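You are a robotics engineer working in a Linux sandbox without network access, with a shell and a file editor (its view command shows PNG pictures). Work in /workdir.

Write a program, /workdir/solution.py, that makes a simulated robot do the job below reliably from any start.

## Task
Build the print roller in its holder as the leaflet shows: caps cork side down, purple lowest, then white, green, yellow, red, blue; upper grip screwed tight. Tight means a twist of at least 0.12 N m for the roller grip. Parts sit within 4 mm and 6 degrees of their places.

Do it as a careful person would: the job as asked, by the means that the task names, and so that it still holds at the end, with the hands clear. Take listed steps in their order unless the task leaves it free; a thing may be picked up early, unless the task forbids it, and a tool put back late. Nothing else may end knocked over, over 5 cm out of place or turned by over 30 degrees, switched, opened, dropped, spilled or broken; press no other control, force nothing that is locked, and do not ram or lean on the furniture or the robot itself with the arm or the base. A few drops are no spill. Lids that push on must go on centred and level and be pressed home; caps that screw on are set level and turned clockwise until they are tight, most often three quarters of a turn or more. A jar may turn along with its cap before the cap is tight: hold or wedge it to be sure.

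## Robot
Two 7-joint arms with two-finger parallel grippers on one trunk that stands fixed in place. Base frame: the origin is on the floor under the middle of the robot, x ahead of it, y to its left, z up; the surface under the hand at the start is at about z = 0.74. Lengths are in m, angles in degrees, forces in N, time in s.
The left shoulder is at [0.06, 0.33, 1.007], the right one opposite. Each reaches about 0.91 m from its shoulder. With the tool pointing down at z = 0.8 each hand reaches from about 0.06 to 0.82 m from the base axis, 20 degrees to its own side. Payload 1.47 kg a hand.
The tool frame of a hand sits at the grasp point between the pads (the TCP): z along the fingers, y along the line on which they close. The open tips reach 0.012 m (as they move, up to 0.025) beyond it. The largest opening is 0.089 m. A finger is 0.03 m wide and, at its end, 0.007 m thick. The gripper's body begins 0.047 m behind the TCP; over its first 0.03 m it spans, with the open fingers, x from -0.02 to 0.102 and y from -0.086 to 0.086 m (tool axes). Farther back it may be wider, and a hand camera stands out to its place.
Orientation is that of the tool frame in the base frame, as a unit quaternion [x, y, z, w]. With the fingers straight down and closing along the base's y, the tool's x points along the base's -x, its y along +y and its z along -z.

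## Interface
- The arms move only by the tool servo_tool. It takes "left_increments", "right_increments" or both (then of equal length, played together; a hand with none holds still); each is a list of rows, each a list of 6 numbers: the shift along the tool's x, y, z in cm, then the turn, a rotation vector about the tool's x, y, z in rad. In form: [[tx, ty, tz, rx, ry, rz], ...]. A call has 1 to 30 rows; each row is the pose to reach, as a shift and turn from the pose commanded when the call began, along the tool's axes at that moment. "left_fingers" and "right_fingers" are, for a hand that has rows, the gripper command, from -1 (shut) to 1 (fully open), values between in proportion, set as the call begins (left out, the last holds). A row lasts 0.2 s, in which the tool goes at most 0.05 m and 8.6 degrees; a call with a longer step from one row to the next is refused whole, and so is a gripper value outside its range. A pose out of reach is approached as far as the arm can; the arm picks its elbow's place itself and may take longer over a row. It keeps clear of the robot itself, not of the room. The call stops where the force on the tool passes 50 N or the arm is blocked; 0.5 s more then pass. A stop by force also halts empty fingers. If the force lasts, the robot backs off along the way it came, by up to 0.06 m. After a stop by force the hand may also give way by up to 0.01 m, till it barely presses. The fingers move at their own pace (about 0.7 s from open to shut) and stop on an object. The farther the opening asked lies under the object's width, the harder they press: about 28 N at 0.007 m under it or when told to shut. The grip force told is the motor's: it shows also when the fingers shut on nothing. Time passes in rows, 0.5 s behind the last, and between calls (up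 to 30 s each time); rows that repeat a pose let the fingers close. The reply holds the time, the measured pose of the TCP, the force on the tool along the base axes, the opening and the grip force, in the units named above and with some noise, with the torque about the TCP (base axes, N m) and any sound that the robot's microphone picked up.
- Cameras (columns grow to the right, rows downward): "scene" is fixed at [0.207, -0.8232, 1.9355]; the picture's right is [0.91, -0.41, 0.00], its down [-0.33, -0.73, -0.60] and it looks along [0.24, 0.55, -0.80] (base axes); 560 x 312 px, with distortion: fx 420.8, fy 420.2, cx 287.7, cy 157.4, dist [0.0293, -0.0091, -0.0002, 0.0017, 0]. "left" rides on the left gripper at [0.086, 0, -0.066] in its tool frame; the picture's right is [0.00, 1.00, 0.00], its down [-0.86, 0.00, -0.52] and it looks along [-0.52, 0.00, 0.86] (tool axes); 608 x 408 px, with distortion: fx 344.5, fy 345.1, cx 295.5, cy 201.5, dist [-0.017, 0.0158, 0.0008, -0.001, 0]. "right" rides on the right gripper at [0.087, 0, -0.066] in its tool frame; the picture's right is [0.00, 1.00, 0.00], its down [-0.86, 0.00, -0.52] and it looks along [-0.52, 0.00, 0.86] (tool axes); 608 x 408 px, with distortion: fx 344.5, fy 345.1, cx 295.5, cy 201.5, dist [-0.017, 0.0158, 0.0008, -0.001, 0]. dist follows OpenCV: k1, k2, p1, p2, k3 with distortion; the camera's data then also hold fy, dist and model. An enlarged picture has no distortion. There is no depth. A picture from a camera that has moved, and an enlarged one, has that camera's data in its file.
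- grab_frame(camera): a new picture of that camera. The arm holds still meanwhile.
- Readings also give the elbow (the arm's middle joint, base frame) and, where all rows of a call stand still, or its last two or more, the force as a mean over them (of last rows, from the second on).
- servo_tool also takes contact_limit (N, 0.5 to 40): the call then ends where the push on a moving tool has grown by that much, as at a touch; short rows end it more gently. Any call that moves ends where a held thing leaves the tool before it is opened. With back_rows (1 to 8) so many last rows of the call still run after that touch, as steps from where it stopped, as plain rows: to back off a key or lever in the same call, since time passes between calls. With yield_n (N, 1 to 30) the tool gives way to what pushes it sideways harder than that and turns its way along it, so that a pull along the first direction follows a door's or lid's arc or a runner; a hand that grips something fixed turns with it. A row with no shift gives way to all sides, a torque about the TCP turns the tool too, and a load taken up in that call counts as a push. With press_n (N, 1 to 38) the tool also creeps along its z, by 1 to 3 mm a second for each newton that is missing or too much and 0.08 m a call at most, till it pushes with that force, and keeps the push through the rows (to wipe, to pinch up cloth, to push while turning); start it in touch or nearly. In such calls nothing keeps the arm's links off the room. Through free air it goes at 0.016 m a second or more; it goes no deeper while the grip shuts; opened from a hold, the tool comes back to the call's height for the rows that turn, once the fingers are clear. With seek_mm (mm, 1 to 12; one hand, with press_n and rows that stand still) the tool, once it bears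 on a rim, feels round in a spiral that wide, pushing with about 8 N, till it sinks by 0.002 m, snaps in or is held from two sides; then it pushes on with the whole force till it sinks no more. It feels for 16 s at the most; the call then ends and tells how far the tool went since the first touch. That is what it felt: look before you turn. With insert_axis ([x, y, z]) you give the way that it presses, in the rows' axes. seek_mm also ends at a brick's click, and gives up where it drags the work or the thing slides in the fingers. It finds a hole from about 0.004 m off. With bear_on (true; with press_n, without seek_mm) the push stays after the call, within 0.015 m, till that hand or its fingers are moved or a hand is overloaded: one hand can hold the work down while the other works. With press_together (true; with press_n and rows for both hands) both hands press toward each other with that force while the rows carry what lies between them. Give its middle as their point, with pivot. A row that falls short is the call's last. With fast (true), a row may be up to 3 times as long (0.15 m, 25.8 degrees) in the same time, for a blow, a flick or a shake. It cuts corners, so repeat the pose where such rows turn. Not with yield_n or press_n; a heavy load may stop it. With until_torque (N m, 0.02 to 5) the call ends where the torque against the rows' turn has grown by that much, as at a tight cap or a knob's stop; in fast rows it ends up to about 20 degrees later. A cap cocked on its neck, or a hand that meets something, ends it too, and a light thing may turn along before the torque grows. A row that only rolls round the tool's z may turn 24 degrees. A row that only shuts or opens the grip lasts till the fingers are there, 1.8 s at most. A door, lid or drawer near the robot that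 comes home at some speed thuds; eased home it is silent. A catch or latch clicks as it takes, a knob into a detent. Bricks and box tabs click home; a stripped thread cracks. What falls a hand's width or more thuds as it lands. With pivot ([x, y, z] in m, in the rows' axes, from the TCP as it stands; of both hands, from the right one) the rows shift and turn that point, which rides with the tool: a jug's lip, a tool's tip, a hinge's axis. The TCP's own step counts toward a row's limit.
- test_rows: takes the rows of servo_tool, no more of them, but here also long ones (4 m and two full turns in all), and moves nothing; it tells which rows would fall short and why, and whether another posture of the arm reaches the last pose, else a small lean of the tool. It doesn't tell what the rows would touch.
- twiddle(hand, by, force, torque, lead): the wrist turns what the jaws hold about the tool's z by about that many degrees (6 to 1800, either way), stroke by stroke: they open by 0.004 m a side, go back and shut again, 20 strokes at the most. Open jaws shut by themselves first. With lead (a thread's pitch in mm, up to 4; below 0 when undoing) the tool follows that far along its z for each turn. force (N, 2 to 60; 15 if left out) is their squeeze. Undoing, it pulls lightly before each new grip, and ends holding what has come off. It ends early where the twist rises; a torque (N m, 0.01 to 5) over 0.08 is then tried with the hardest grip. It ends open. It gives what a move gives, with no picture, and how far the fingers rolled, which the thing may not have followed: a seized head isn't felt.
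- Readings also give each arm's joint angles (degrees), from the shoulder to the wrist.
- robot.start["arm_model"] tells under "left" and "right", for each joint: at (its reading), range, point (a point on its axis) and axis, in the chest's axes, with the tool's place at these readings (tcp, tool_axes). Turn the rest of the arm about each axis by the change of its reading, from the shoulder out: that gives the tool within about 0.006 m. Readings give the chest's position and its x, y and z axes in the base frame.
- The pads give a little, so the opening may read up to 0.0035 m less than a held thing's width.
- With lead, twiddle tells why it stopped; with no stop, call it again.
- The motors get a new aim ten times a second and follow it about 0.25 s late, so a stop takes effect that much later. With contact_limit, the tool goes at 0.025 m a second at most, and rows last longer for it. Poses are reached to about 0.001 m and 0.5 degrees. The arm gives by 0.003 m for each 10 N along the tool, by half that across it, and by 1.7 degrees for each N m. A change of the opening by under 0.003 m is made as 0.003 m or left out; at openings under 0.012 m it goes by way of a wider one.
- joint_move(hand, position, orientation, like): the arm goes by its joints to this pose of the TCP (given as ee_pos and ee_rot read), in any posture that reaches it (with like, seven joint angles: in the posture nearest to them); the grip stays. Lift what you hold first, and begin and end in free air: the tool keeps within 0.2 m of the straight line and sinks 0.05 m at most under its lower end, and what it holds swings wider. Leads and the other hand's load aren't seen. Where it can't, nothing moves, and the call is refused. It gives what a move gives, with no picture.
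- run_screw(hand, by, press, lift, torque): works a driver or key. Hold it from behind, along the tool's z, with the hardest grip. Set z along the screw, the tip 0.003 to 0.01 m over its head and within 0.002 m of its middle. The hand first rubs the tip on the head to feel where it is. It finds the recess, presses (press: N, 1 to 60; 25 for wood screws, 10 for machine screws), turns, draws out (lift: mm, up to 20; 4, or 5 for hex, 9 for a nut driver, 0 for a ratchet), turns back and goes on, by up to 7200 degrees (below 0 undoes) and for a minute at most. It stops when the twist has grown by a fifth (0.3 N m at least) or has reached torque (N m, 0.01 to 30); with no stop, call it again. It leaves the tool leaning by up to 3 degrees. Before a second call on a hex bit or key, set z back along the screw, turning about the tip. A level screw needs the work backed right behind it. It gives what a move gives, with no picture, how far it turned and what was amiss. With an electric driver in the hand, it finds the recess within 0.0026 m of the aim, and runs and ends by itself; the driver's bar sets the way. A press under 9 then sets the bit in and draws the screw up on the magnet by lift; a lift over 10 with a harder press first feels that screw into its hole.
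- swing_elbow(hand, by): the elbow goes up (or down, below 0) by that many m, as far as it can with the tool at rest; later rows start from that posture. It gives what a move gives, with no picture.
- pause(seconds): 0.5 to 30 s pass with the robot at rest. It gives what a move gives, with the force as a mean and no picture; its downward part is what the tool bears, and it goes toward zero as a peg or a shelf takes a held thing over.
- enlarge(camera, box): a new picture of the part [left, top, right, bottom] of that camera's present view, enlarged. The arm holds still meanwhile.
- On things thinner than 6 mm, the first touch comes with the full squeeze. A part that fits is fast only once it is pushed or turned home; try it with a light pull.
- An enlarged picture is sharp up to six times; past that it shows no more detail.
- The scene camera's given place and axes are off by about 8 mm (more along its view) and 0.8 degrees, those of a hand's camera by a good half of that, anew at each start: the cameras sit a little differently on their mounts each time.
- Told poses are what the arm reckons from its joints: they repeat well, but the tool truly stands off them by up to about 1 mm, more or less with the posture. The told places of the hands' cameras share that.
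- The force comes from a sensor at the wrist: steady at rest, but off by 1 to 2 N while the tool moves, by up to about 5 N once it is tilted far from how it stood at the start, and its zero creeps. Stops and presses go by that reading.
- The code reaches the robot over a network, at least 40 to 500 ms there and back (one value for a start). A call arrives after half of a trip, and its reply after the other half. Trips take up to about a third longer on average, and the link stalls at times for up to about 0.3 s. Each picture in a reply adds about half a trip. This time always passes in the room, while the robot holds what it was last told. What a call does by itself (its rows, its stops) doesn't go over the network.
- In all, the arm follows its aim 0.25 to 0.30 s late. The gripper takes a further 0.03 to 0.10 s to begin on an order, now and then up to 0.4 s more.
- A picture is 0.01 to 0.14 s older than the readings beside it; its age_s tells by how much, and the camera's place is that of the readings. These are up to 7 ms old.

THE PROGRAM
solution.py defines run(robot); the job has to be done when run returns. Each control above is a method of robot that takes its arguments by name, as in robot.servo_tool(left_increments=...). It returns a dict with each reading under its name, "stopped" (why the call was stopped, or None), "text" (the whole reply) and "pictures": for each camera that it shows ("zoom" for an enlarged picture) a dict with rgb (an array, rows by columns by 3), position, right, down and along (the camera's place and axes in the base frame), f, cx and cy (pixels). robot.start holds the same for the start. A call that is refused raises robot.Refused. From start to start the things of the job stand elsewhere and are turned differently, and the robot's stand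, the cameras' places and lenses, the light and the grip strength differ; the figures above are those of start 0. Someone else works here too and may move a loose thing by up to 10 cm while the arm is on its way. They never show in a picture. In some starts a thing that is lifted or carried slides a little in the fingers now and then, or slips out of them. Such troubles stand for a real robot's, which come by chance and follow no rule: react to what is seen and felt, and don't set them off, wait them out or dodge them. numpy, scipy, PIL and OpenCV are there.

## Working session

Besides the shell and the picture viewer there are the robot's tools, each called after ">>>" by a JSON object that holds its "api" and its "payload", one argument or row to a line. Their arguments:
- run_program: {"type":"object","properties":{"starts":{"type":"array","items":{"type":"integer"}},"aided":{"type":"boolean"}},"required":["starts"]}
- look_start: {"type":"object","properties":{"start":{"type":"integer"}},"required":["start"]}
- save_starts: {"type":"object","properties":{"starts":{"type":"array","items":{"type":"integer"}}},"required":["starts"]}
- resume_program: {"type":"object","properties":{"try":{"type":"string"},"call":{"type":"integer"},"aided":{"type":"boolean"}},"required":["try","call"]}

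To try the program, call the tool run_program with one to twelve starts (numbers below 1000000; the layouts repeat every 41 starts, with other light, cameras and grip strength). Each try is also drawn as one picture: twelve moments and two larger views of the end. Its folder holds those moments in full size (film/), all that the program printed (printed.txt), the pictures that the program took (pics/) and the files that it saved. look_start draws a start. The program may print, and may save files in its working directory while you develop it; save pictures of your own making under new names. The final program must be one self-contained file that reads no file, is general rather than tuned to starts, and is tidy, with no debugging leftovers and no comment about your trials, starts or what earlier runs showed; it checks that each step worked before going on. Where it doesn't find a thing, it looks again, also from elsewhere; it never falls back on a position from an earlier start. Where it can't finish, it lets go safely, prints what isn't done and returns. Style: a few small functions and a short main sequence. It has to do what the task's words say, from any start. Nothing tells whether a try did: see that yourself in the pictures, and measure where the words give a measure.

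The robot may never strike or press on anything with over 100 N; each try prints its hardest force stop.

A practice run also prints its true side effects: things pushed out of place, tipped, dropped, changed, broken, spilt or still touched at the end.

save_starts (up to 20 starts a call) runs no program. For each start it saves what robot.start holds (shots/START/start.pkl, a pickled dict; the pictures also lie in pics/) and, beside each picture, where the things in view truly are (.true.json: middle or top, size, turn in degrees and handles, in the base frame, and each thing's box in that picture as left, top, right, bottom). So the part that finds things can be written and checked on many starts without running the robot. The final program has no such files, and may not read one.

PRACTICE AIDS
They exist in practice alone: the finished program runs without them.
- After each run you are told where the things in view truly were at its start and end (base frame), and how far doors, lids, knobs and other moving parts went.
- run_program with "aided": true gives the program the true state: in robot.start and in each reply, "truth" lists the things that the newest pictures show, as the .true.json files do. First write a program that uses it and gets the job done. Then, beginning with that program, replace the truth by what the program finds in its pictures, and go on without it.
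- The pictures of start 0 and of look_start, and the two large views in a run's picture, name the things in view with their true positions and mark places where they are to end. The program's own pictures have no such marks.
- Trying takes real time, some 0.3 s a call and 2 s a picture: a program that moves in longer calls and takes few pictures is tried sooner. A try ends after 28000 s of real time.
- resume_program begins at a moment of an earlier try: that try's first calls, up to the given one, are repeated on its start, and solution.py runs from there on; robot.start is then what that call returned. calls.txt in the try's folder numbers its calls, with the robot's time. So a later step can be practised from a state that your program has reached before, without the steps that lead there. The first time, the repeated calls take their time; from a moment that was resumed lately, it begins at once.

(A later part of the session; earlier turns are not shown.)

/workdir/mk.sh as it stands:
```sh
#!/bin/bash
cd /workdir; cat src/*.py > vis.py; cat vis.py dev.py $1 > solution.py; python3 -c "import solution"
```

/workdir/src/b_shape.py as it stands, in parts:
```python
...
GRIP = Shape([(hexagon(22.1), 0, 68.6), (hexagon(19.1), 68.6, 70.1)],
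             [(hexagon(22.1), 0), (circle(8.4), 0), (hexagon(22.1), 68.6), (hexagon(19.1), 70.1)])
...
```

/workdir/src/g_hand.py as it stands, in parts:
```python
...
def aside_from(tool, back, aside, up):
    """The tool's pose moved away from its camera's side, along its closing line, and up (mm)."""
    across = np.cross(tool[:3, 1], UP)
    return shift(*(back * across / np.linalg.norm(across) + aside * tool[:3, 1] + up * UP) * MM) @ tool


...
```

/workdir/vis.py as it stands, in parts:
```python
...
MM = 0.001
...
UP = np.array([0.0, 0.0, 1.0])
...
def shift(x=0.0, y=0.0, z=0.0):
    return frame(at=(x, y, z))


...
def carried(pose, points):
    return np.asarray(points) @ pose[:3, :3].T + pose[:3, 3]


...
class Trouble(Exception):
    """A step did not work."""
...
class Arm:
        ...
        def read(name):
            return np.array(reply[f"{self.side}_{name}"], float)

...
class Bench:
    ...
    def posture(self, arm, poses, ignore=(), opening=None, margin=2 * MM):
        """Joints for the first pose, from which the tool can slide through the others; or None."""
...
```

```bash
cd /workdir && cat src/g_hand.py
```

```text
# ---------------------------------------------------------------- taking things up

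def pinch(spot, azimuth, lean, depth, width):
    """The tool's pose with the pads on both sides of the spot, and their lowest corner depth below it."""
    slope, side = np.tan(max(abs(lean), 1) * DEG), 1 if lean >= 0 else -1
    back = min(15 * MM, depth / 2 * (1 / slope - slope))
    corner = shift(*spot) @ turn("z", azimuth) @ shift(-side * back, 0, -depth)
    return corner @ leaning(0, lean) @ shift(side * 15 * MM, 0, -tip_length(width))


def grasps(thing):
    """The ways to take a thing as it rests: a cost, and the tool's pose."""
    shape, axis = thing.shape, thing.pose[:3, 2]
    low = TABLE + 1.8 * MM
    if shape.length < 0.02:
        height, azimuths, leans = shape.length / 2, range(0, 360, 15), (40, 47, 32, 54, 24, 15)
    elif abs(axis[2]) > 0.7:
        height = shape.length - 12 * MM if axis[2] > 0 else 12 * MM
        low = carried(thing.pose, height * UP)[2] - 20 * MM
        azimuths = heading(thing.pose[:3, 0]) + np.arange(0, 360, 60)
        leans = (0,) if shape is GRIP else (30, 20, 40, 50, 10)
    elif shape is AXLE:
        height, azimuths, leans = 100 * MM, [heading(axis)], (-15, -8, -22, 0)
        low = max(low, carried(thing.pose, height * UP)[2] - 11 * MM)
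    else:
        height, azimuths, leans = 0.68 * shape.length, [heading(axis), heading(-axis)], (0, 15, -15, 30, -25, 45, 55)
    spot = carried(thing.pose, height * UP)
    for (rank, lean), azimuth in itertools.product(enumerate(leans), azimuths):
        yield rank, pinch(spot, azimuth, lean, spot[2] - low, thing.kind.width)


def facing(tool):
    """The heading of the side that the camera is on or, with the camera below, of the fingers."""
    return heading(tool[:3, 0] + tool[:3, 2] * (1 if tool[2, 0] > 0 else 3))


def twist_cost(arm, tool):
    return abs(wrapped(facing(tool) - heading(tool[:3, 3] - arm.chain.shoulder))) / 25


def aside_from(tool, back, aside, up):
    """The tool's pose moved away from its camera's side, along its closing line, and up (mm)."""
    across = np.cross(tool[:3, 1], UP)
    return shift(*(back * across / np.linalg.norm(across) + aside * tool[:3, 1] + up * UP) * MM) @ tool


def spread_for(thing):
    """The opening with which the fingers pass over a thing."""
    return thing.kind.width + 16 * MM


def plan_pick(bench, thing, can_place):
    """The best arm and grasp after which can_place(arm, in_hand) holds, with the posture to look from."""
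    opening, options = spread_for(thing), []
    ignore = [thing] + [other for other in bench.loose if other.shape is REST and thing.shape is AXLE]
    for rank, tool in grasps(thing):
        gap = bench.clearance(placed(tool, hand_balls(opening)), ignore)
        crowding = max(0, 9 * MM - gap) / MM
        if gap > 2 * MM:
            options += [(rank + crowding + twist_cost(arm, tool) + 15 * np.linalg.norm(tool[:3, 3] - arm.chain.shoulder),
                         arm, tool) for arm in bench.arms]
    for _, arm, tool in sorted(options, key=lambda option: option[0]):
        joints = bench.posture(arm, [aside_from(tool, 20, 0, 55), shift(z=0.05) @ tool, tool], ignore, opening)
        if joints is not None and can_place(arm, inverse(tool) @ thing.pose):
            return arm, tool, joints
    return None


def pick(bench, thing, arm, tool, joints):
    """Looks at the thing from close by, closes on it and lifts it."""
    bench.travel(arm, joints)
    arm.set_fingers(spread_for(thing))
    view = arm.look(thing.balls() + [0, 0, 0, 12 * MM], bench.built)
    yaws = range(-30, 30, 6) if thing.shape in (CAP, DISC, CORE) else (-3, 0, 3)
    thing.pose, share = fit_resting(view, thing.shape, thing.pose, 10 * MM, yaws)
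    if share < 0.45:
        raise Trouble(f"the {thing.kind.name} is not where it was")
    tool = min((pose for _, pose in grasps(thing)), key=lambda pose: np.linalg.norm(as_step(inverse(tool) @ pose)[3:]))
    arm.slide(shift(z=30 * MM) @ tool)
    if arm.slide(tool, pace=4 * MM, contact_limit=4):
        arm.slide(shift(z=0.05) @ arm.pose)
        raise Trouble(f"the fingers touched something beside the {thing.kind.name}")
    arm.set_fingers(thing.kind.width - 9 * MM)
    bench.loose.remove(thing)
    arm.held, arm.in_hand = thing, inverse(arm.pose) @ thing.pose
    arm.in_hand[1, 3] -= carried(arm.in_hand, thing.shape.middle)[1]
    arm.slide(shift(z=0.05) @ arm.aim, pace=0.01)
    check_hold(arm)


def check_hold(arm):
    if not -5 * MM < arm.opening - arm.held.kind.width < 5 * MM:
        raise Trouble(f"the {arm.held.kind.name} is not in the fingers")


def let_go(arm):
    """Opens the fingers and draws them back along their own line."""
    arm.set_fingers(spread_for(arm.held))
    arm.held = None
    arm.slide(arm.aim @ shift(z=-0.09), pace=0.015)


def see_held(arm, view):
    """Measures how the thing sits in the fingers."""
    shape, expected = arm.held.shape, view.tool @ arm.in_hand
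    pads = view.tool @ shift(z=15 * MM)
    guesses = [pads @ turn("y", tilt) @ inverse(pads) @ expected for tilt in (0, -4, 4)]
    start = best_overlap(view, shape, guesses, 5 * MM)
    pose, share = fit_edges(view, shape, start, expected, pads, [2, 1, 2, 1, 3, 2])
    if share < 0.4:
        raise Trouble(f"the {arm.held.kind.name} does not show in the fingers")
    arm.in_hand, arm.held.pose = inverse(view.tool) @ pose, pose


# ---------------------------------------------------------------- putting them on

def seat_for(bench, kind):
    """What the part goes on, and how high on that its lower end comes to rest."""
    if kind.shape is AXLE:
        return bench.built[0], 8 * MM
    if kind.shape in (CORE, GRIP):
        return bench.built[1], (70 if kind.shape is CORE else 199) * MM
    return bench.built[2], 8 * MM + sum(round(part.shape.length, 3) for part in bench.built[3:])


def entries(bench, kind):
    """The part's poses just over the top of what is built, in each turn that fits."""
    base = seat_for(bench, kind)[0]
    top = max(carried(part.pose, part.shape.length * UP)[2] for part in bench.built)
    over = base.pose @ shift(z=top - base.pose[2, 3] + 3 * MM)
    return [over @ turn("z", yaw) for yaw in range(0, 360, 20 if kind.shape in (RING, GRIP) else 60)]


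def plan_entry(bench, arm, kind, in_hand):
    """The posture from which to look at the part and its place, or None."""
    base, height = seat_for(bench, kind)
    if kind.shape is GRIP and in_hand[2, 2] > -0.98:
        return None
    for entry in sorted(entries(bench, kind), key=lambda entry: twist_cost(arm, entry @ inverse(in_hand))):
        tool = entry @ inverse(in_hand)
        low = shift(z=base.pose[2, 3] + height - entry[2, 3]) @ tool
        joints = bench.posture(arm, [aside_from(tool, 25, 40 * np.sign(-arm.chain.shoulder[1]), 12), tool, low,
                                     low @ shift(z=-0.09 if kind.shape is not GRIP else -0.04)], bench.built, kind.width)
        if joints is not None:
            return joints
    return None


def see_base(bench, base, view):
    """Measures where the top of the holder, axle or core is; the last two have play in the socket."""
    socket = shift(*carried(bench.built[0].pose, 27 * MM * UP))
    upright = shift(*socket[:2, 3], base.pose[2, 3]) @ turn("z", heading(base.pose[:3, 0]))
    view.screens += [part for part in bench.built if part is not base and part.shape is not HOLDER]
    yaws = range(-30, 30, 5) if base.shape is CORE else (0,)
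    top = TOPS[base.shape]
    start = best_overlap(view, top, [upright @ turn("z", yaw) for yaw in yaws], 5 * MM)
    spread = [2, 2, 0.5, 0.1, 0.1, 0.3] if base.shape is HOLDER else [1, 1, 0.3, 0.7, 0.7, 10]
    expected = shift(*upright[:3, 3] - start[:3, 3]) @ start
    base.pose, share = fit_edges(view, top, start, expected, socket, spread)
    if share < 0.3:
        raise Trouble(f"the {base.kind.name} does not show in its place")


def line_up(bench, arm):
    """Brings the held part just over its place, measured in one picture; returns the tool's pose there."""
    kind = arm.held.kind
    base = seat_for(bench, kind)[0]
    joints = plan_entry(bench, arm, kind, arm.in_hand)
    if joints is None:
        raise Trouble(f"the {kind.name} cannot be brought over its place")
    bench.travel(arm, joints)
    check_hold(arm)
    arm.held.pose = arm.pose @ arm.in_hand
    ends = np.vstack([arm.held.balls(high=min(0.07, kind.shape.length)), base.balls(low=base.shape.length - 0.02)])
    view = arm.look(ends + [0, 0, 0, 5 * MM])
    see_held(arm, view)
    view.screens.append(arm.held)
    see_base(bench, base, view)
    entry = max(entries(bench, kind), key=lambda pose: pose[:3, 0] @ arm.held.pose[:3, 0])
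    tool = entry @ inverse(arm.in_hand)
    arm.settle(tool)
    return tool


def lower(bench, arm):
    """Lowers the held part on to its seat, or as far as the hand clears the rod; returns whether it went in."""
    base, height = seat_for(bench, arm.held.kind)
    tool, down = arm.aim, -base.pose[:3, 2]
    level = carried(inverse(base.pose), (tool @ arm.in_hand)[:3, 3])[2]
    depth = level - height - MM
    body = np.array([ball for ball in hand_balls(arm.opening) if ball[2] < -0.04])
    while bench.clearance(placed(shift(*down * depth) @ tool, body)) < 5 * MM:
        depth -= 2 * MM
    entered = min(depth, level - base.shape.length + (16 if arm.held.shape is CORE else 9) * MM)
    for degrees in (3, 4, 0):
        if not arm.slide(shift(*down * entered) @ tool, pace=1.5 * MM, contact_limit=4) or sunk(arm, tool) > entered - 3 * MM:
            arm.slide(shift(*down * depth) @ tool, pace=5 * MM, contact_limit=6)
            return True
        check_hold(arm)
        if degrees:
            arm.rock((arm.pose @ arm.in_hand)[:3, 3], degrees)
    arm.slide(shift(z=5 * MM) @ tool, pace=0.01)
    return False


def sunk(arm, tool):
    return tool[2, 3] - arm.pose[2, 3]


def put_on(bench, arm):
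    for _ in range(3):
        line_up(bench, arm)
        if lower(bench, arm):
            return let_go(arm)
    raise Trouble(f"the {arm.held.kind.name} does not go on")


def seated(bench, kind):
    """Looks from the side whether the part sits in its place, and if so counts it as built."""
    base, height = seat_for(bench, kind)
    part = Thing(kind, base.pose @ shift(z=height))
    ways = [turn("z", aside)[:3, :3] @ [-0.14, 0, 0.2] for aside in (0, -35, 35)]
    view = bench.look_at(part.balls(high=min(kind.shape.length, 0.08)) + [0, 0, 0, 12 * MM], ways)
    view.screens += bench.built[1:] if kind.shape.length < 0.02 else bench.built[:1]
    yaws = range(-30, 30, 6) if kind.shape in (CORE, CAP, DISC, GRIP) else (0,)
    start = best_overlap(view, kind.shape, [part.pose @ turn("z", yaw) for yaw in yaws], 3 * MM)
    expected = shift(*part.pose[:3, 3] - start[:3, 3]) @ start
    part.pose, share = fit_edges(view, kind.shape, start, expected, expected, [1, 1, 2, 1, 1, 10])
    if share < 0.5 or abs(carried(inverse(base.pose), part.pose[:3, 3])[2] - height) > 3 * MM:
        return False
    bench.built.append(part)
    return True


# ---------------------------------------------------------------- setting things down

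def plan_rest(bench, arm, thing, in_hand, stance):
    """A free spot for this arm to set the thing down in this stance: the posture over it and the thing's pose."""
    side = np.sign(arm.chain.shoulder[1])
    spots = [np.array([x, y * side, TABLE]) for x in np.arange(0.46, 0.71, 0.06) for y in np.arange(0, 0.37, 0.06)]
    yaws = range(0, 360, 30) if stance.pose[2, 2] > 0.7 else [0 if thing.shape is AXLE else 180]
    others = [other for other in bench.loose + bench.built if other is not thing]
    for spot in sorted(spots, key=lambda spot: np.linalg.norm(spot - thing.middle)):
        poses = [shift(*spot) @ turn("z", heading(spot - arm.chain.shoulder) + yaw) @ stance.pose for yaw in yaws]
        pose = min(poses, key=lambda pose: twist_cost(arm, pose @ inverse(in_hand)))
        if min(other.distance(Thing(thing.kind, pose).balls()[:, :3]).min() for other in others) > 0.07:
            tool = pose @ inverse(in_hand)
            joints = bench.posture(arm, [shift(z=0.05) @ tool, tool, tool @ shift(z=-0.09)], [thing], spread_for(thing))
            if joints is not None:
                return joints, pose
    return None


def set_down(bench, arm, stance):
    """Sets the held thing on a free spot of the table."""
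    thing = arm.held
    place = plan_rest(bench, arm, thing, arm.in_hand, stance)
    if place is None:
        raise Trouble(f"there is no room to set the {thing.kind.name} down")
    bench.travel(arm, place[0])
    check_hold(arm)
    see_held(arm, arm.look(Thing(thing.kind, arm.pose @ arm.in_hand).balls() + [0, 0, 0, 8 * MM]))
    tool = place[1] @ inverse(arm.in_hand)
    arm.slide(shift(z=10 * MM) @ tool, pace=0.01)
    arm.slide(shift(z=-3 * MM) @ tool, pace=1.5 * MM, contact_limit=2.5)
    let_go(arm)
    thing.pose = place[1]
    bench.loose.append(thing)


def find_hole(bench, grip):
    """Looks at one end of the upper grip, and turns its model so that the hole is where it truly is."""
    axis = grip.pose[:3, 2]
    ways = [0.22 * UP] if abs(axis[2]) > 0.7 else [0.17 * UP + 0.16 * axis * sign for sign in (-1, 1)]
    view = bench.look_at(grip.balls() + [0, 0, 0, 12 * MM], ways)
    swap = shift(z=GRIP.length) @ turn("x", 180)
    toward = grip.pose if axis @ (view.pose[:3, 3] - grip.middle) < 0 else grip.pose @ swap
    toward, share = fit_resting(view, GRIP, toward, 8 * MM, (-4, 0, 4))
    if share < 0.45:
        raise Trouble("the upper grip is not where it was")
    hole = fit_edges(view, GRIP_HOLE, toward, toward, toward, [0.3, 0.3, 0.5, 0.1, 0.1, 0.1])[1] > 0.5
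    grip.pose = toward if hole else toward @ swap
```

View /workdir/start0/pics/000_scene.png

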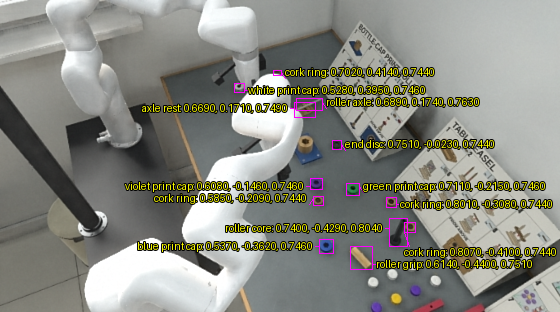

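```bash
cd /workdir && ls runs && ls runs/011_start0 && cat runs/011_start0/printed.txt | cut -c1-260 && cat tplan2.py tplan.py data.py
```

```text
003_start0
004_start0
005_start0
006_start0
007_start0
008_start1
008_start2
008_start3
008_start4
008_start5
008_start6
009_start0
010_start0
011_start0
012_start0
013_start0
014_start0
calls.txt
film
film.png
fit_006.jpg
fit_008.jpg
fit_010.jpg
fit_012.jpg
fit_014.jpg
fit_019.jpg
fit_021.jpg
fit_023.jpg
fit_025.jpg
fit_027.jpg
fit_045.jpg
fit_053.jpg
fit_063.jpg
fit_069.jpg
fit_086.jpg
fit_092.jpg
fit_103.jpg
fit_109.jpg
fit_119.jpg
log.pkl
pics
printed.txt
solution.py
calibrate [2-14] t=28 cpu=1.7 (array([ -2.9,  -1.8, -12.9,   0.2,  -0.5,   0.5]), array([ 1. , -0.3,  0.8, -0.1, -0. ,  0. ]), array([638.5,   4.2, 739.6,   0. ,   0. ,  -0. ]))
calibrate [14-27] t=50 cpu=1.8 (array([-1. , -1.5,  7.4,  0.1,  0.1, -0.4]), array([ 0.4, -0.3, -0.8, -0.1, -0. ,  0. ]), array([638.6,   5.7, 739.8,   0. ,   0. ,   0. ]))
Bench.survey [27-41] t=69 cpu=15.4 axle r(0.669,0.170|0.67) axle(0.687,0.175|0.53) core(0.741,-0.428|0.65) purple(0.609,-0.148|0.87) white (0.528,0.394|0.74) green (0.711,-0.213|0.88) yellow(0.513,0.150|0.82) red ca(0.680,0.289|0.95) blue c(0.537,-0.362|0.82) 
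plan_pick [41-41] t=69 cpu=0.0 ('axle', ('left', 'az 8 lean -15', array([11.5, 53.8,  2. , 56.5,  3.7, 83.8, 19.8])))
   fit pick #45 share 0.87 [ 0.7 -0.1  0.2 -0.1  0.3 -0.1]
pick [41-49] t=98 cpu=0.2 (array([688.1, 173.1, 762.9]), 'opening 7.9')
   fit see_held #53 share 0.73 [-0.6  0.7 -0.4 -0.2  0.2 -0.2]
   fit see_base #53 share 0.94 [-1.1 -1.   0.   0.   0.  -0.1]
line_up [49-55] t=106 cpu=0.2 ('az -30 lean 75', array([ 23.3,  40.3,   6.5, 125.7,  -0.7, -61. ,  -4.1]), array([-0.5, -0.1, -0.3, -0.2,  0. , -0.3]))
put_on [49-59] t=114 cpu=0.2 
plan_pick [59-59] t=114 cpu=0.0 ('core', ('right', 'az 1 lean 30', array([-10.7,  21.9,   1.7, 108. ,  13.1,  21.1, -21.7])))
   fit pick #63 share 0.93 [ 0.  -0.2  0.3 -0.1  0.  -1.9]
pick [59-67] t=129 cpu=0.2 (array([ 740.4, -428.7,  804.7]), 'opening 16.0')
   fit see_held #69 share 0.85 [-0.  -0.2 -0.6 -0.4  0.  -0.5]
   fit see_base #69 share 0.46 [ 0.3  0.9  0.  -0.1 -0.  -0. ]
line_up [67-79] t=143 cpu=0.1 ('az 60 lean 30', array([ 17.1,  17.4,   9.5,  85.5,  17.1,  53.6, -41.2]), array([ 0.6, -0. ,  0.3,  0.2, -0.1,  0. ]))
  ! 81 servo_tool stopped in row 3 (right hand): the force on the tool changed by as much as was asked; the commanded pose now lies on the row's line, as far along as the tool got []
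  ! 82 servo_tool None ['heard: thud']
put_on [67-83] t=150 cpu=0.1 
plan_pick [83-83] t=150 cpu=0.1 ('purple cap', ('right', 'az 15 lean 40', array([ 23.2,  20.6,  -1.3, 140.1,  11.7, -20.9,  -5.2])))
   fit pick #86 share 0.47 [ 0.1 -0.1  0.1  0.   0.  -1.4]
pick [83-90] t=162 cpu=0.2 (array([ 608.2, -145.8,  746. ]), 'opening 41.6')
   fit see_held #92 share 0.78 [ 1.3 -0.1 -0.9 -0.1 -1.2  0.2]
   fit see_base #92 share 0.88 [ 0.5  0.5  0.1 -0.3  0.  -0.6]
line_up [90-96] t=169 cpu=0.2 ('az 56 lean 41', array([ 12. ,  17.7,  17.1, 106.8,  35.6,  23.5, -58. ]), array([-0.3,  0.2,  0. ,  0. ,  0. ,  0.3]))
put_on [90-100] t=180 cpu=0.2 
plan_pick [100-100] t=180 cpu=0.1 ('cork ring', ('right', 'az 15 lean 40', array([  8.3,  15.9,   3.3, 148.4,  -3.7, -24.3,   0.1])))
   fit pick #103 share 0.81 [ 0.1 -0.2  0.5 -0.   0.  -0. ]
pick [100-107] t=192 cpu=0.1 (array([ 584.8, -208.6,  744.3]), 'opening 30.4')
   fit see_held #109 share 0.89 [ 0.6 -0.3 -0.7 -0.2 -0.6 -0.5]
   fit see_base #109 share 0.78 [ 0.6  0.4  0.2 -0.3  0.   0.3]
line_up [107-111] t=196 cpu=0.2 ('az 34 lean 40', array([ 23.2,  15.5,   7.3, 112.3,   5.9,  12.1,  -9.9]), array([-0.2,  0.2, -0.1, -0.1, -0.1,  0.2]))
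put_on [107-115] t=208 cpu=0.2 
plan_pick [115-115] t=208 cpu=0.1 ('white cap', ('left', 'az 15 lean 40', array([ 13.5,   9.3, -13.3, 160.6,  16.7, -29.5,  -1.4])))
   fit pick #119 share 0.38 [ 0.   0.2  0.1  0.   0.  -2.8]
pick [115-119] RAISED Trouble('the white cap is not where it was')
Traceback (most recent call last):
  File "solution.py", line 1113, in run
    try: _run(Spy(robot))
         ~~~~^^^^^^^^^^^^
  File "solution.py", line 1045, in run
    add_part(bench, name)
    ~~~~~~~~^^^^^^^^^^^^^
  File "solution.py", line 1031, in add_part
    pick(bench, thing, *way)
    ~~~~^^^^^^^^^^^^^^^^^^^^
  File "solution.py", line 1095, in g
    try: r = f(*a, **k)
             ~^^^^^^^^^
  File "solution.py", line 891, in pick
    raise Trouble(f"the {thing.kind.name} is not where it was")
<run_path>.Trouble: the white cap is not where it was

from tplan import *
for s,hx,hy in ((0,.638,.005),(1,.588,.055),(2,.638,.105),(3,.588,-.045),(4,.638,.005),(5,.588,.055),(6,.588,.055)):
  for spin in (0,90,180,270):
    b=world(s,hx,hy); print(s,spin,end=' '); t0=time.time()
    for name in ORDER[:-1]:
        th=[t for t in b.loose if t.kind.name==name][0]
        base,h=seat_for(b,th.kind); b.loose.remove(th); th.pose=base.pose@shift(z=h); b.built.append(th)
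    th=[t for t in b.loose if t.kind.name=='upper grip'][0]; kind=th.kind
    c=shift(*th.middle); th.pose=c@turn('z',spin)@inverse(c)@th.pose
    print('hole dir',round(heading(-th.pose[:3,2])),end=': ')
    for _ in range(4):
        way=plan_pick(b,th,lambda arm,ih:plan_entry(b,arm,kind,ih) is not None)
        if way: print('direct',way[0].side[0],tl(way[1]),plan_entry(b,way[0],kind,inverse(way[1])@th.pose)/DEG,end=' '); break
        for stance in sorted(kind.stances, key=lambda stance: -stance.pose[2, 2]):
            way = plan_pick(b, th, lambda arm, in_hand: plan_rest(b, arm, th, in_hand, stance))
            if way:
                ih=inverse(way[1])@th.pose
                q,th.pose=plan_rest(b,way[0],th,ih,stance); print(way[0].side[0],tl(way[1]),'->',tl(th.pose@inverse(ih)),th.middle*1000,q/DEG,end='; '); break
    print(round(time.time()-t0))
# offline check of the planners on the true layouts
from vis import *
import pickle,sys,time
from data import truth
np.set_printoptions(precision=0,suppress=True,linewidth=200)
NM={'roller axle':'axle','roller core':'core','roller grip':'upper grip','violet print cap':'purple cap'}
def nm(n): return NM.get(n, 'bottle cap' if 'bottle' in n else n.replace(' print',''))
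class R: pass
def world(s,hx,hy):
    r=R(); r.start=pickle.load(open(f'shots/{s}/start.pkl','rb'))
    b=Bench(r); b.floor=TABLE; b.wall=hy+0.56
    b.foot=np.array([(hx+0.195,y) for y in np.arange(hy-0.6,hy+0.2,0.01)])
    b.built=[Thing(KINDS['holder'],shift(hx,hy,TABLE))]
    for t in truth(s):
        k=KINDS[nm(t['name'])]; st=k.stances[0]
        yaw=t['yaw']+(180 if k.shape is AXLE else 90 if k.shape is REST else 0 if k.shape is GRIP else 30)
        b.loose.append(Thing(k,shift(*t['centre'][:2],TABLE)@turn('z',yaw)@st.pose))
    for a in b.arms: a.joints=HOME
    return b
def tl(t): return f'{facing(t):.0f}/{np.degrees(np.arccos(-t[2, 2])) * np.sign(t[2, 0]):.0f}'
if __name__=='__main__':
  for s,hx,hy in ((0,.638,.005),(1,.588,.055),(2,.638,.105),(3,.588,-.045),(4,.638,.005),(5,.588,.055),(6,.588,.055)):
    b=world(s,hx,hy); print(s,end=' '); t0=time.time()
    for name in ORDER[:-1]:
        th=[t for t in b.loose if t.kind.name==name][0]
        way=plan_pick(b,th,lambda arm,ih:plan_entry(b,arm,th.kind,ih) is not None)
        if way:
            a=way[0]; q=plan_entry(b,a,th.kind,inverse(way[1])@th.pose)
            print(name[:3],a.side[0],tl(way[1]),tl(a.chain.forward(q)[0]),q/DEG if name=='axle' else '',end='; ')
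        else: print(name,'NONE',end='; ')
        base,h=seat_for(b,th.kind); b.loose.remove(th); th.pose=base.pose@shift(z=h); b.built.append(th)
    print(round(time.time()-t0))
from vis import *
import pickle,json,glob,re
def truth(s):
    out={}
    for f in glob.glob(f'shots/{s}/pics/000_*.true.json'):
        for t in json.load(open(f))['things']:
            out[(t['name'],tuple(t['centre']))]=t
    return list(out.values())
def views():
    for d in sorted(glob.glob('runs/008_start*')):
        s=int(d.split('start')[1])
        for k,l in enumerate(pickle.load(open(d+'/log.pkl','rb'))):
            v=View(l['pic'],np.eye(4),[Thing(Kind('f',finger_shape(l['w'])),l['pose'])]); yield s,f'sv{k}',v
    for s in range(30):
        st=pickle.load(open(f'shots/{s}/start.pkl','rb'))
        for side in('left','right'):
            P=frame(Rotation.from_quat(st[side+'_ee_rot']).as_matrix(),st[side+'_ee_pos'])
            yield s,side,View(st['pictures'][side],np.eye(4),[Thing(Kind('f',finger_shape(0.089)),P)])
```

```bash
cd /workdir && python3 - <<'E'
import re
p='src/g_hand.py'; s=open(p).read()
s=s.replace("""        height = shape.length - 12 * MM if axis[2] > 0 else 12 * MM
        low = carried(thing.pose, height * UP)[2] - 20 * MM
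""","""        height = shape.length - 12 * MM if axis[2] > 0 else 12 * MM
        low = carried(thing.pose, height * UP)[2] - (40 if shape is GRIP else 20) * MM
""")
s=s.replace("""        joints = bench.posture(arm, [aside_from(tool, 25, 40 * np.sign(-arm.chain.shoulder[1]), 12), tool, low,
                                     low @ shift(z=-0.09 if kind.shape is not GRIP else -0.04)], bench.built, kind.width)
""","""        poses = [aside_from(tool, 25, 40 * np.sign(-arm.chain.shoulder[1]), 12), shift(z=8 * MM) @ tool, low]
        joints = bench.posture(arm, poses + [low @ shift(z=-0.09)] * (kind.shape is not GRIP), bench.built, kind.width)
""")
s=s.replace("""    if share < 0.45:
        raise Trouble(f"the {thing.kind.name} is not where it was")""","""    if share < 0.35:
        raise Trouble(f"the {thing.kind.name} is not where it was")""")
open(p,'w').write(s)
E
./mk.sh && timeout 550 python3 tplan2.py 2>&1 | cut -c1-330
```

```text
/workdir/tplan.py:20: RuntimeWarning: invalid value encountered in arccos
  def tl(t): return f'{facing(t):.0f}/{np.degrees(np.arccos(-t[2, 2])) * np.sign(t[2, 0]):.0f}'
0 0 hole dir 104: r 104/-25 -> -3/65 [ 640. -360.  775.] [ -2.  35.  -1. 142.  -0. -62.   0.]; direct r 27/0 [ 24.  41.   4.  51.  -2.  88. -13.] 9
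0 90 hole dir -166: r -166/-25 -> -3/65 [ 640. -360.  775.] [ -2.  35.  -1. 142.  -0. -62.   0.]; direct r 27/0 [ 24.  41.   4.  51.  -2.  88. -13.] 8
0 180 hole dir -76: r -76/-25 -> -3/65 [ 640. -360.  775.] [ -2.  35.  -1. 142.  -0. -62.   0.]; direct r 27/0 [ 24.  41.   4.  51.  -2.  88. -13.] 7
0 270 hole dir 14: r 14/-25 -> -3/65 [ 640. -360.  775.] [ -2.  35.  -1. 142.  -0. -62.   0.]; direct r 27/0 [ 24.  41.   4.  51.  -2.  88. -13.] 4
1 0 hole dir 153: r 153/-25 -> 14/65 [ 640. -180.  775.] [ 12.  36.   3. 139.   1. -60.  -2.]; direct r 44/0 [29. 34.  5. 62. -3. 84. -6.] 11
1 90 hole dir -117: r -117/-25 -> 14/65 [ 640. -180.  775.] [ 12.  36.   3. 139.   1. -60.  -2.]; direct r 44/0 [29. 34.  5. 62. -3. 84. -6.] 10
1 180 hole dir -27: r -27/-25 -> 14/65 [ 640. -180.  775.] [ 12.  36.   3. 139.   1. -60.  -2.]; direct r 44/0 [29. 34.  5. 62. -3. 84. -6.] 6
1 270 hole dir 63: r 63/-25 -> 14/65 [ 640. -180.  775.] [ 12.  36.   3. 139.   1. -60.  -2.]; direct r 44/0 [29. 34.  5. 62. -3. 84. -6.] 5
2 0 hole dir 110: l -70/-25 -> 177/-25 [580. 300. 751.] [ 3. 38.  1. 86. -0. 81.  0.]; l -3/-25 -> -3/65 [580. 300. 775.] [  3.  32.   1. 153.   0. -71.  -0.]; direct l 27/0 [15. 24.  3. 77. -1. 79. -2.] 9
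2 90 hole dir -160: 7
2 180 hole dir -70: l -70/-25 -> -8/65 [700. 240. 775.] [  7.  40.   2. 129.   0. -54.  -1.]; direct l 22/0 [15. 24.  3. 77. -1. 79. -2.] 3
2 270 hole dir 20: l 20/0 -> -8/nan [700. 240. 751.] [ 7. 41.  1. 84. -1. 55.  1.]; l -8/-25 -> -8/65 [700. 240. 775.] [  7.  40.   2. 129.   0. -54.  -1.]; direct l 22/0 [15. 24.  3. 77. -1. 79. -2.] 5
3 0 hole dir 58: r 58/-25 -> 3/65 [ 580. -300.  775.] [  3.  32.   1. 153.   0. -71.  -0.]; direct r 33/0 [21. 19.  5. 85. -2. 76.  6.] 7
3 90 hole dir 148: r 148/-25 -> 3/65 [ 580. -300.  775.] [  3.  32.   1. 153.   0. -71.  -0.]; direct r 33/0 [21. 19.  5. 85. -2. 76.  6.] 12
3 180 hole dir -122: r -122/-25 -> 3/65 [ 580. -300.  775.] [  3.  32.   1. 153.   0. -71.  -0.]; direct r 33/0 [21. 19.  5. 85. -2. 76.  6.] 10
3 270 hole dir -32: r -32/-25 -> 3/65 [ 580. -300.  775.] [  3.  32.   1. 153.   0. -71.  -0.]; direct r 33/0 [21. 19.  5. 85. -2. 76.  6.] 4
4 0 hole dir 95: r 95/-25 -> 3/65 [ 580. -300.  775.] [  3.  32.   1. 153.   0. -71.  -0.]; direct r 33/0 [ 24.  41.   4.  51.  -2.  88. -13.] 9
4 90 hole dir -175: r -175/-25 -> 3/65 [ 580. -300.  775.] [  3.  32.   1. 153.   0. -71.  -0.]; direct r 33/0 [ 24.  41.   4.  51.  -2.  88. -13.] 6
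4 180 hole dir -85: r -85/-25 -> 3/65 [ 580. -300.  775.] [  3.  32.   1. 153.   0. -71.  -0.]; direct r 33/0 [ 24.  41.   4.  51.  -2.  88. -13.] 9
4 270 hole dir 5: r 5/-25 -> 3/65 [ 580. -300.  775.] [  3.  32.   1. 153.   0. -71.  -0.]; direct r 33/0 [ 24.  41.   4.  51.  -2.  88. -13.] 4
5 0 hole dir -6: r -6/-25 -> 16/65 [ 580. -180.  775.] [ 13.  33.   3. 150.   1. -68.  -2.]; direct r 46/0 [29. 34.  5. 62. -3. 84. -6.] 5
5 90 hole dir 84: r 84/-25 -> 16/65 [ 580. -180.  775.] [ 13.  33.   3. 150.   1. -68.  -2.]; direct r 46/0 [29. 34.  5. 62. -3. 84. -6.] 9
5 180 hole dir 174: r 174/-25 -> 16/65 [ 580. -180.  775.] [ 13.  33.   3. 150.   1. -68.  -2.]; direct r 46/0 [29. 34.  5. 62. -3. 84. -6.] 13
5 270 hole dir -96: l -96/-25 -> -40/65 [460.   0. 775.] [ 32.  33.   8. 154.   1. -71.  -5.]; direct r 50/0 [29. 34.  5. 62. -3. 84. -6.] 12
6 0 hole dir 90: r 90/-25 -> 22/65 [ 580. -120.  775.] [ 18.  34.   5. 146.   1. -65.  -3.]; direct r 52/0 [29. 34.  5. 62. -3. 84. -6.] 9
6 90 hole dir -180: r -180/-25 -> 22/65 [ 580. -120.  775.] [ 18.  34.   5. 146.   1. -65.  -3.]; direct r 52/0 [29. 34.  5. 62. -3. 84. -6.] 14
6 180 hole dir -90: l -90/-25 -> -40/65 [460.   0. 775.] [ 32.  33.   8. 154.   1. -71.  -5.]; direct r 50/0 [29. 34.  5. 62. -3. 84. -6.] 10
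6 270 hole dir 0: r 0/-25 -> 22/65 [ 580. -120.  775.] [ 18.  34.   5. 146.   1. -65.  -3.]; direct r 52/0 [29. 34.  5. 62. -3. 84. -6.] 5
```

```bash
cd /workdir && ./mk.sh && grep -n "40 if shape is GRIP" solution.py
```

```text
859:        low = carried(thing.pose, height * UP)[2] - (40 if shape is GRIP else 20) * MM
```

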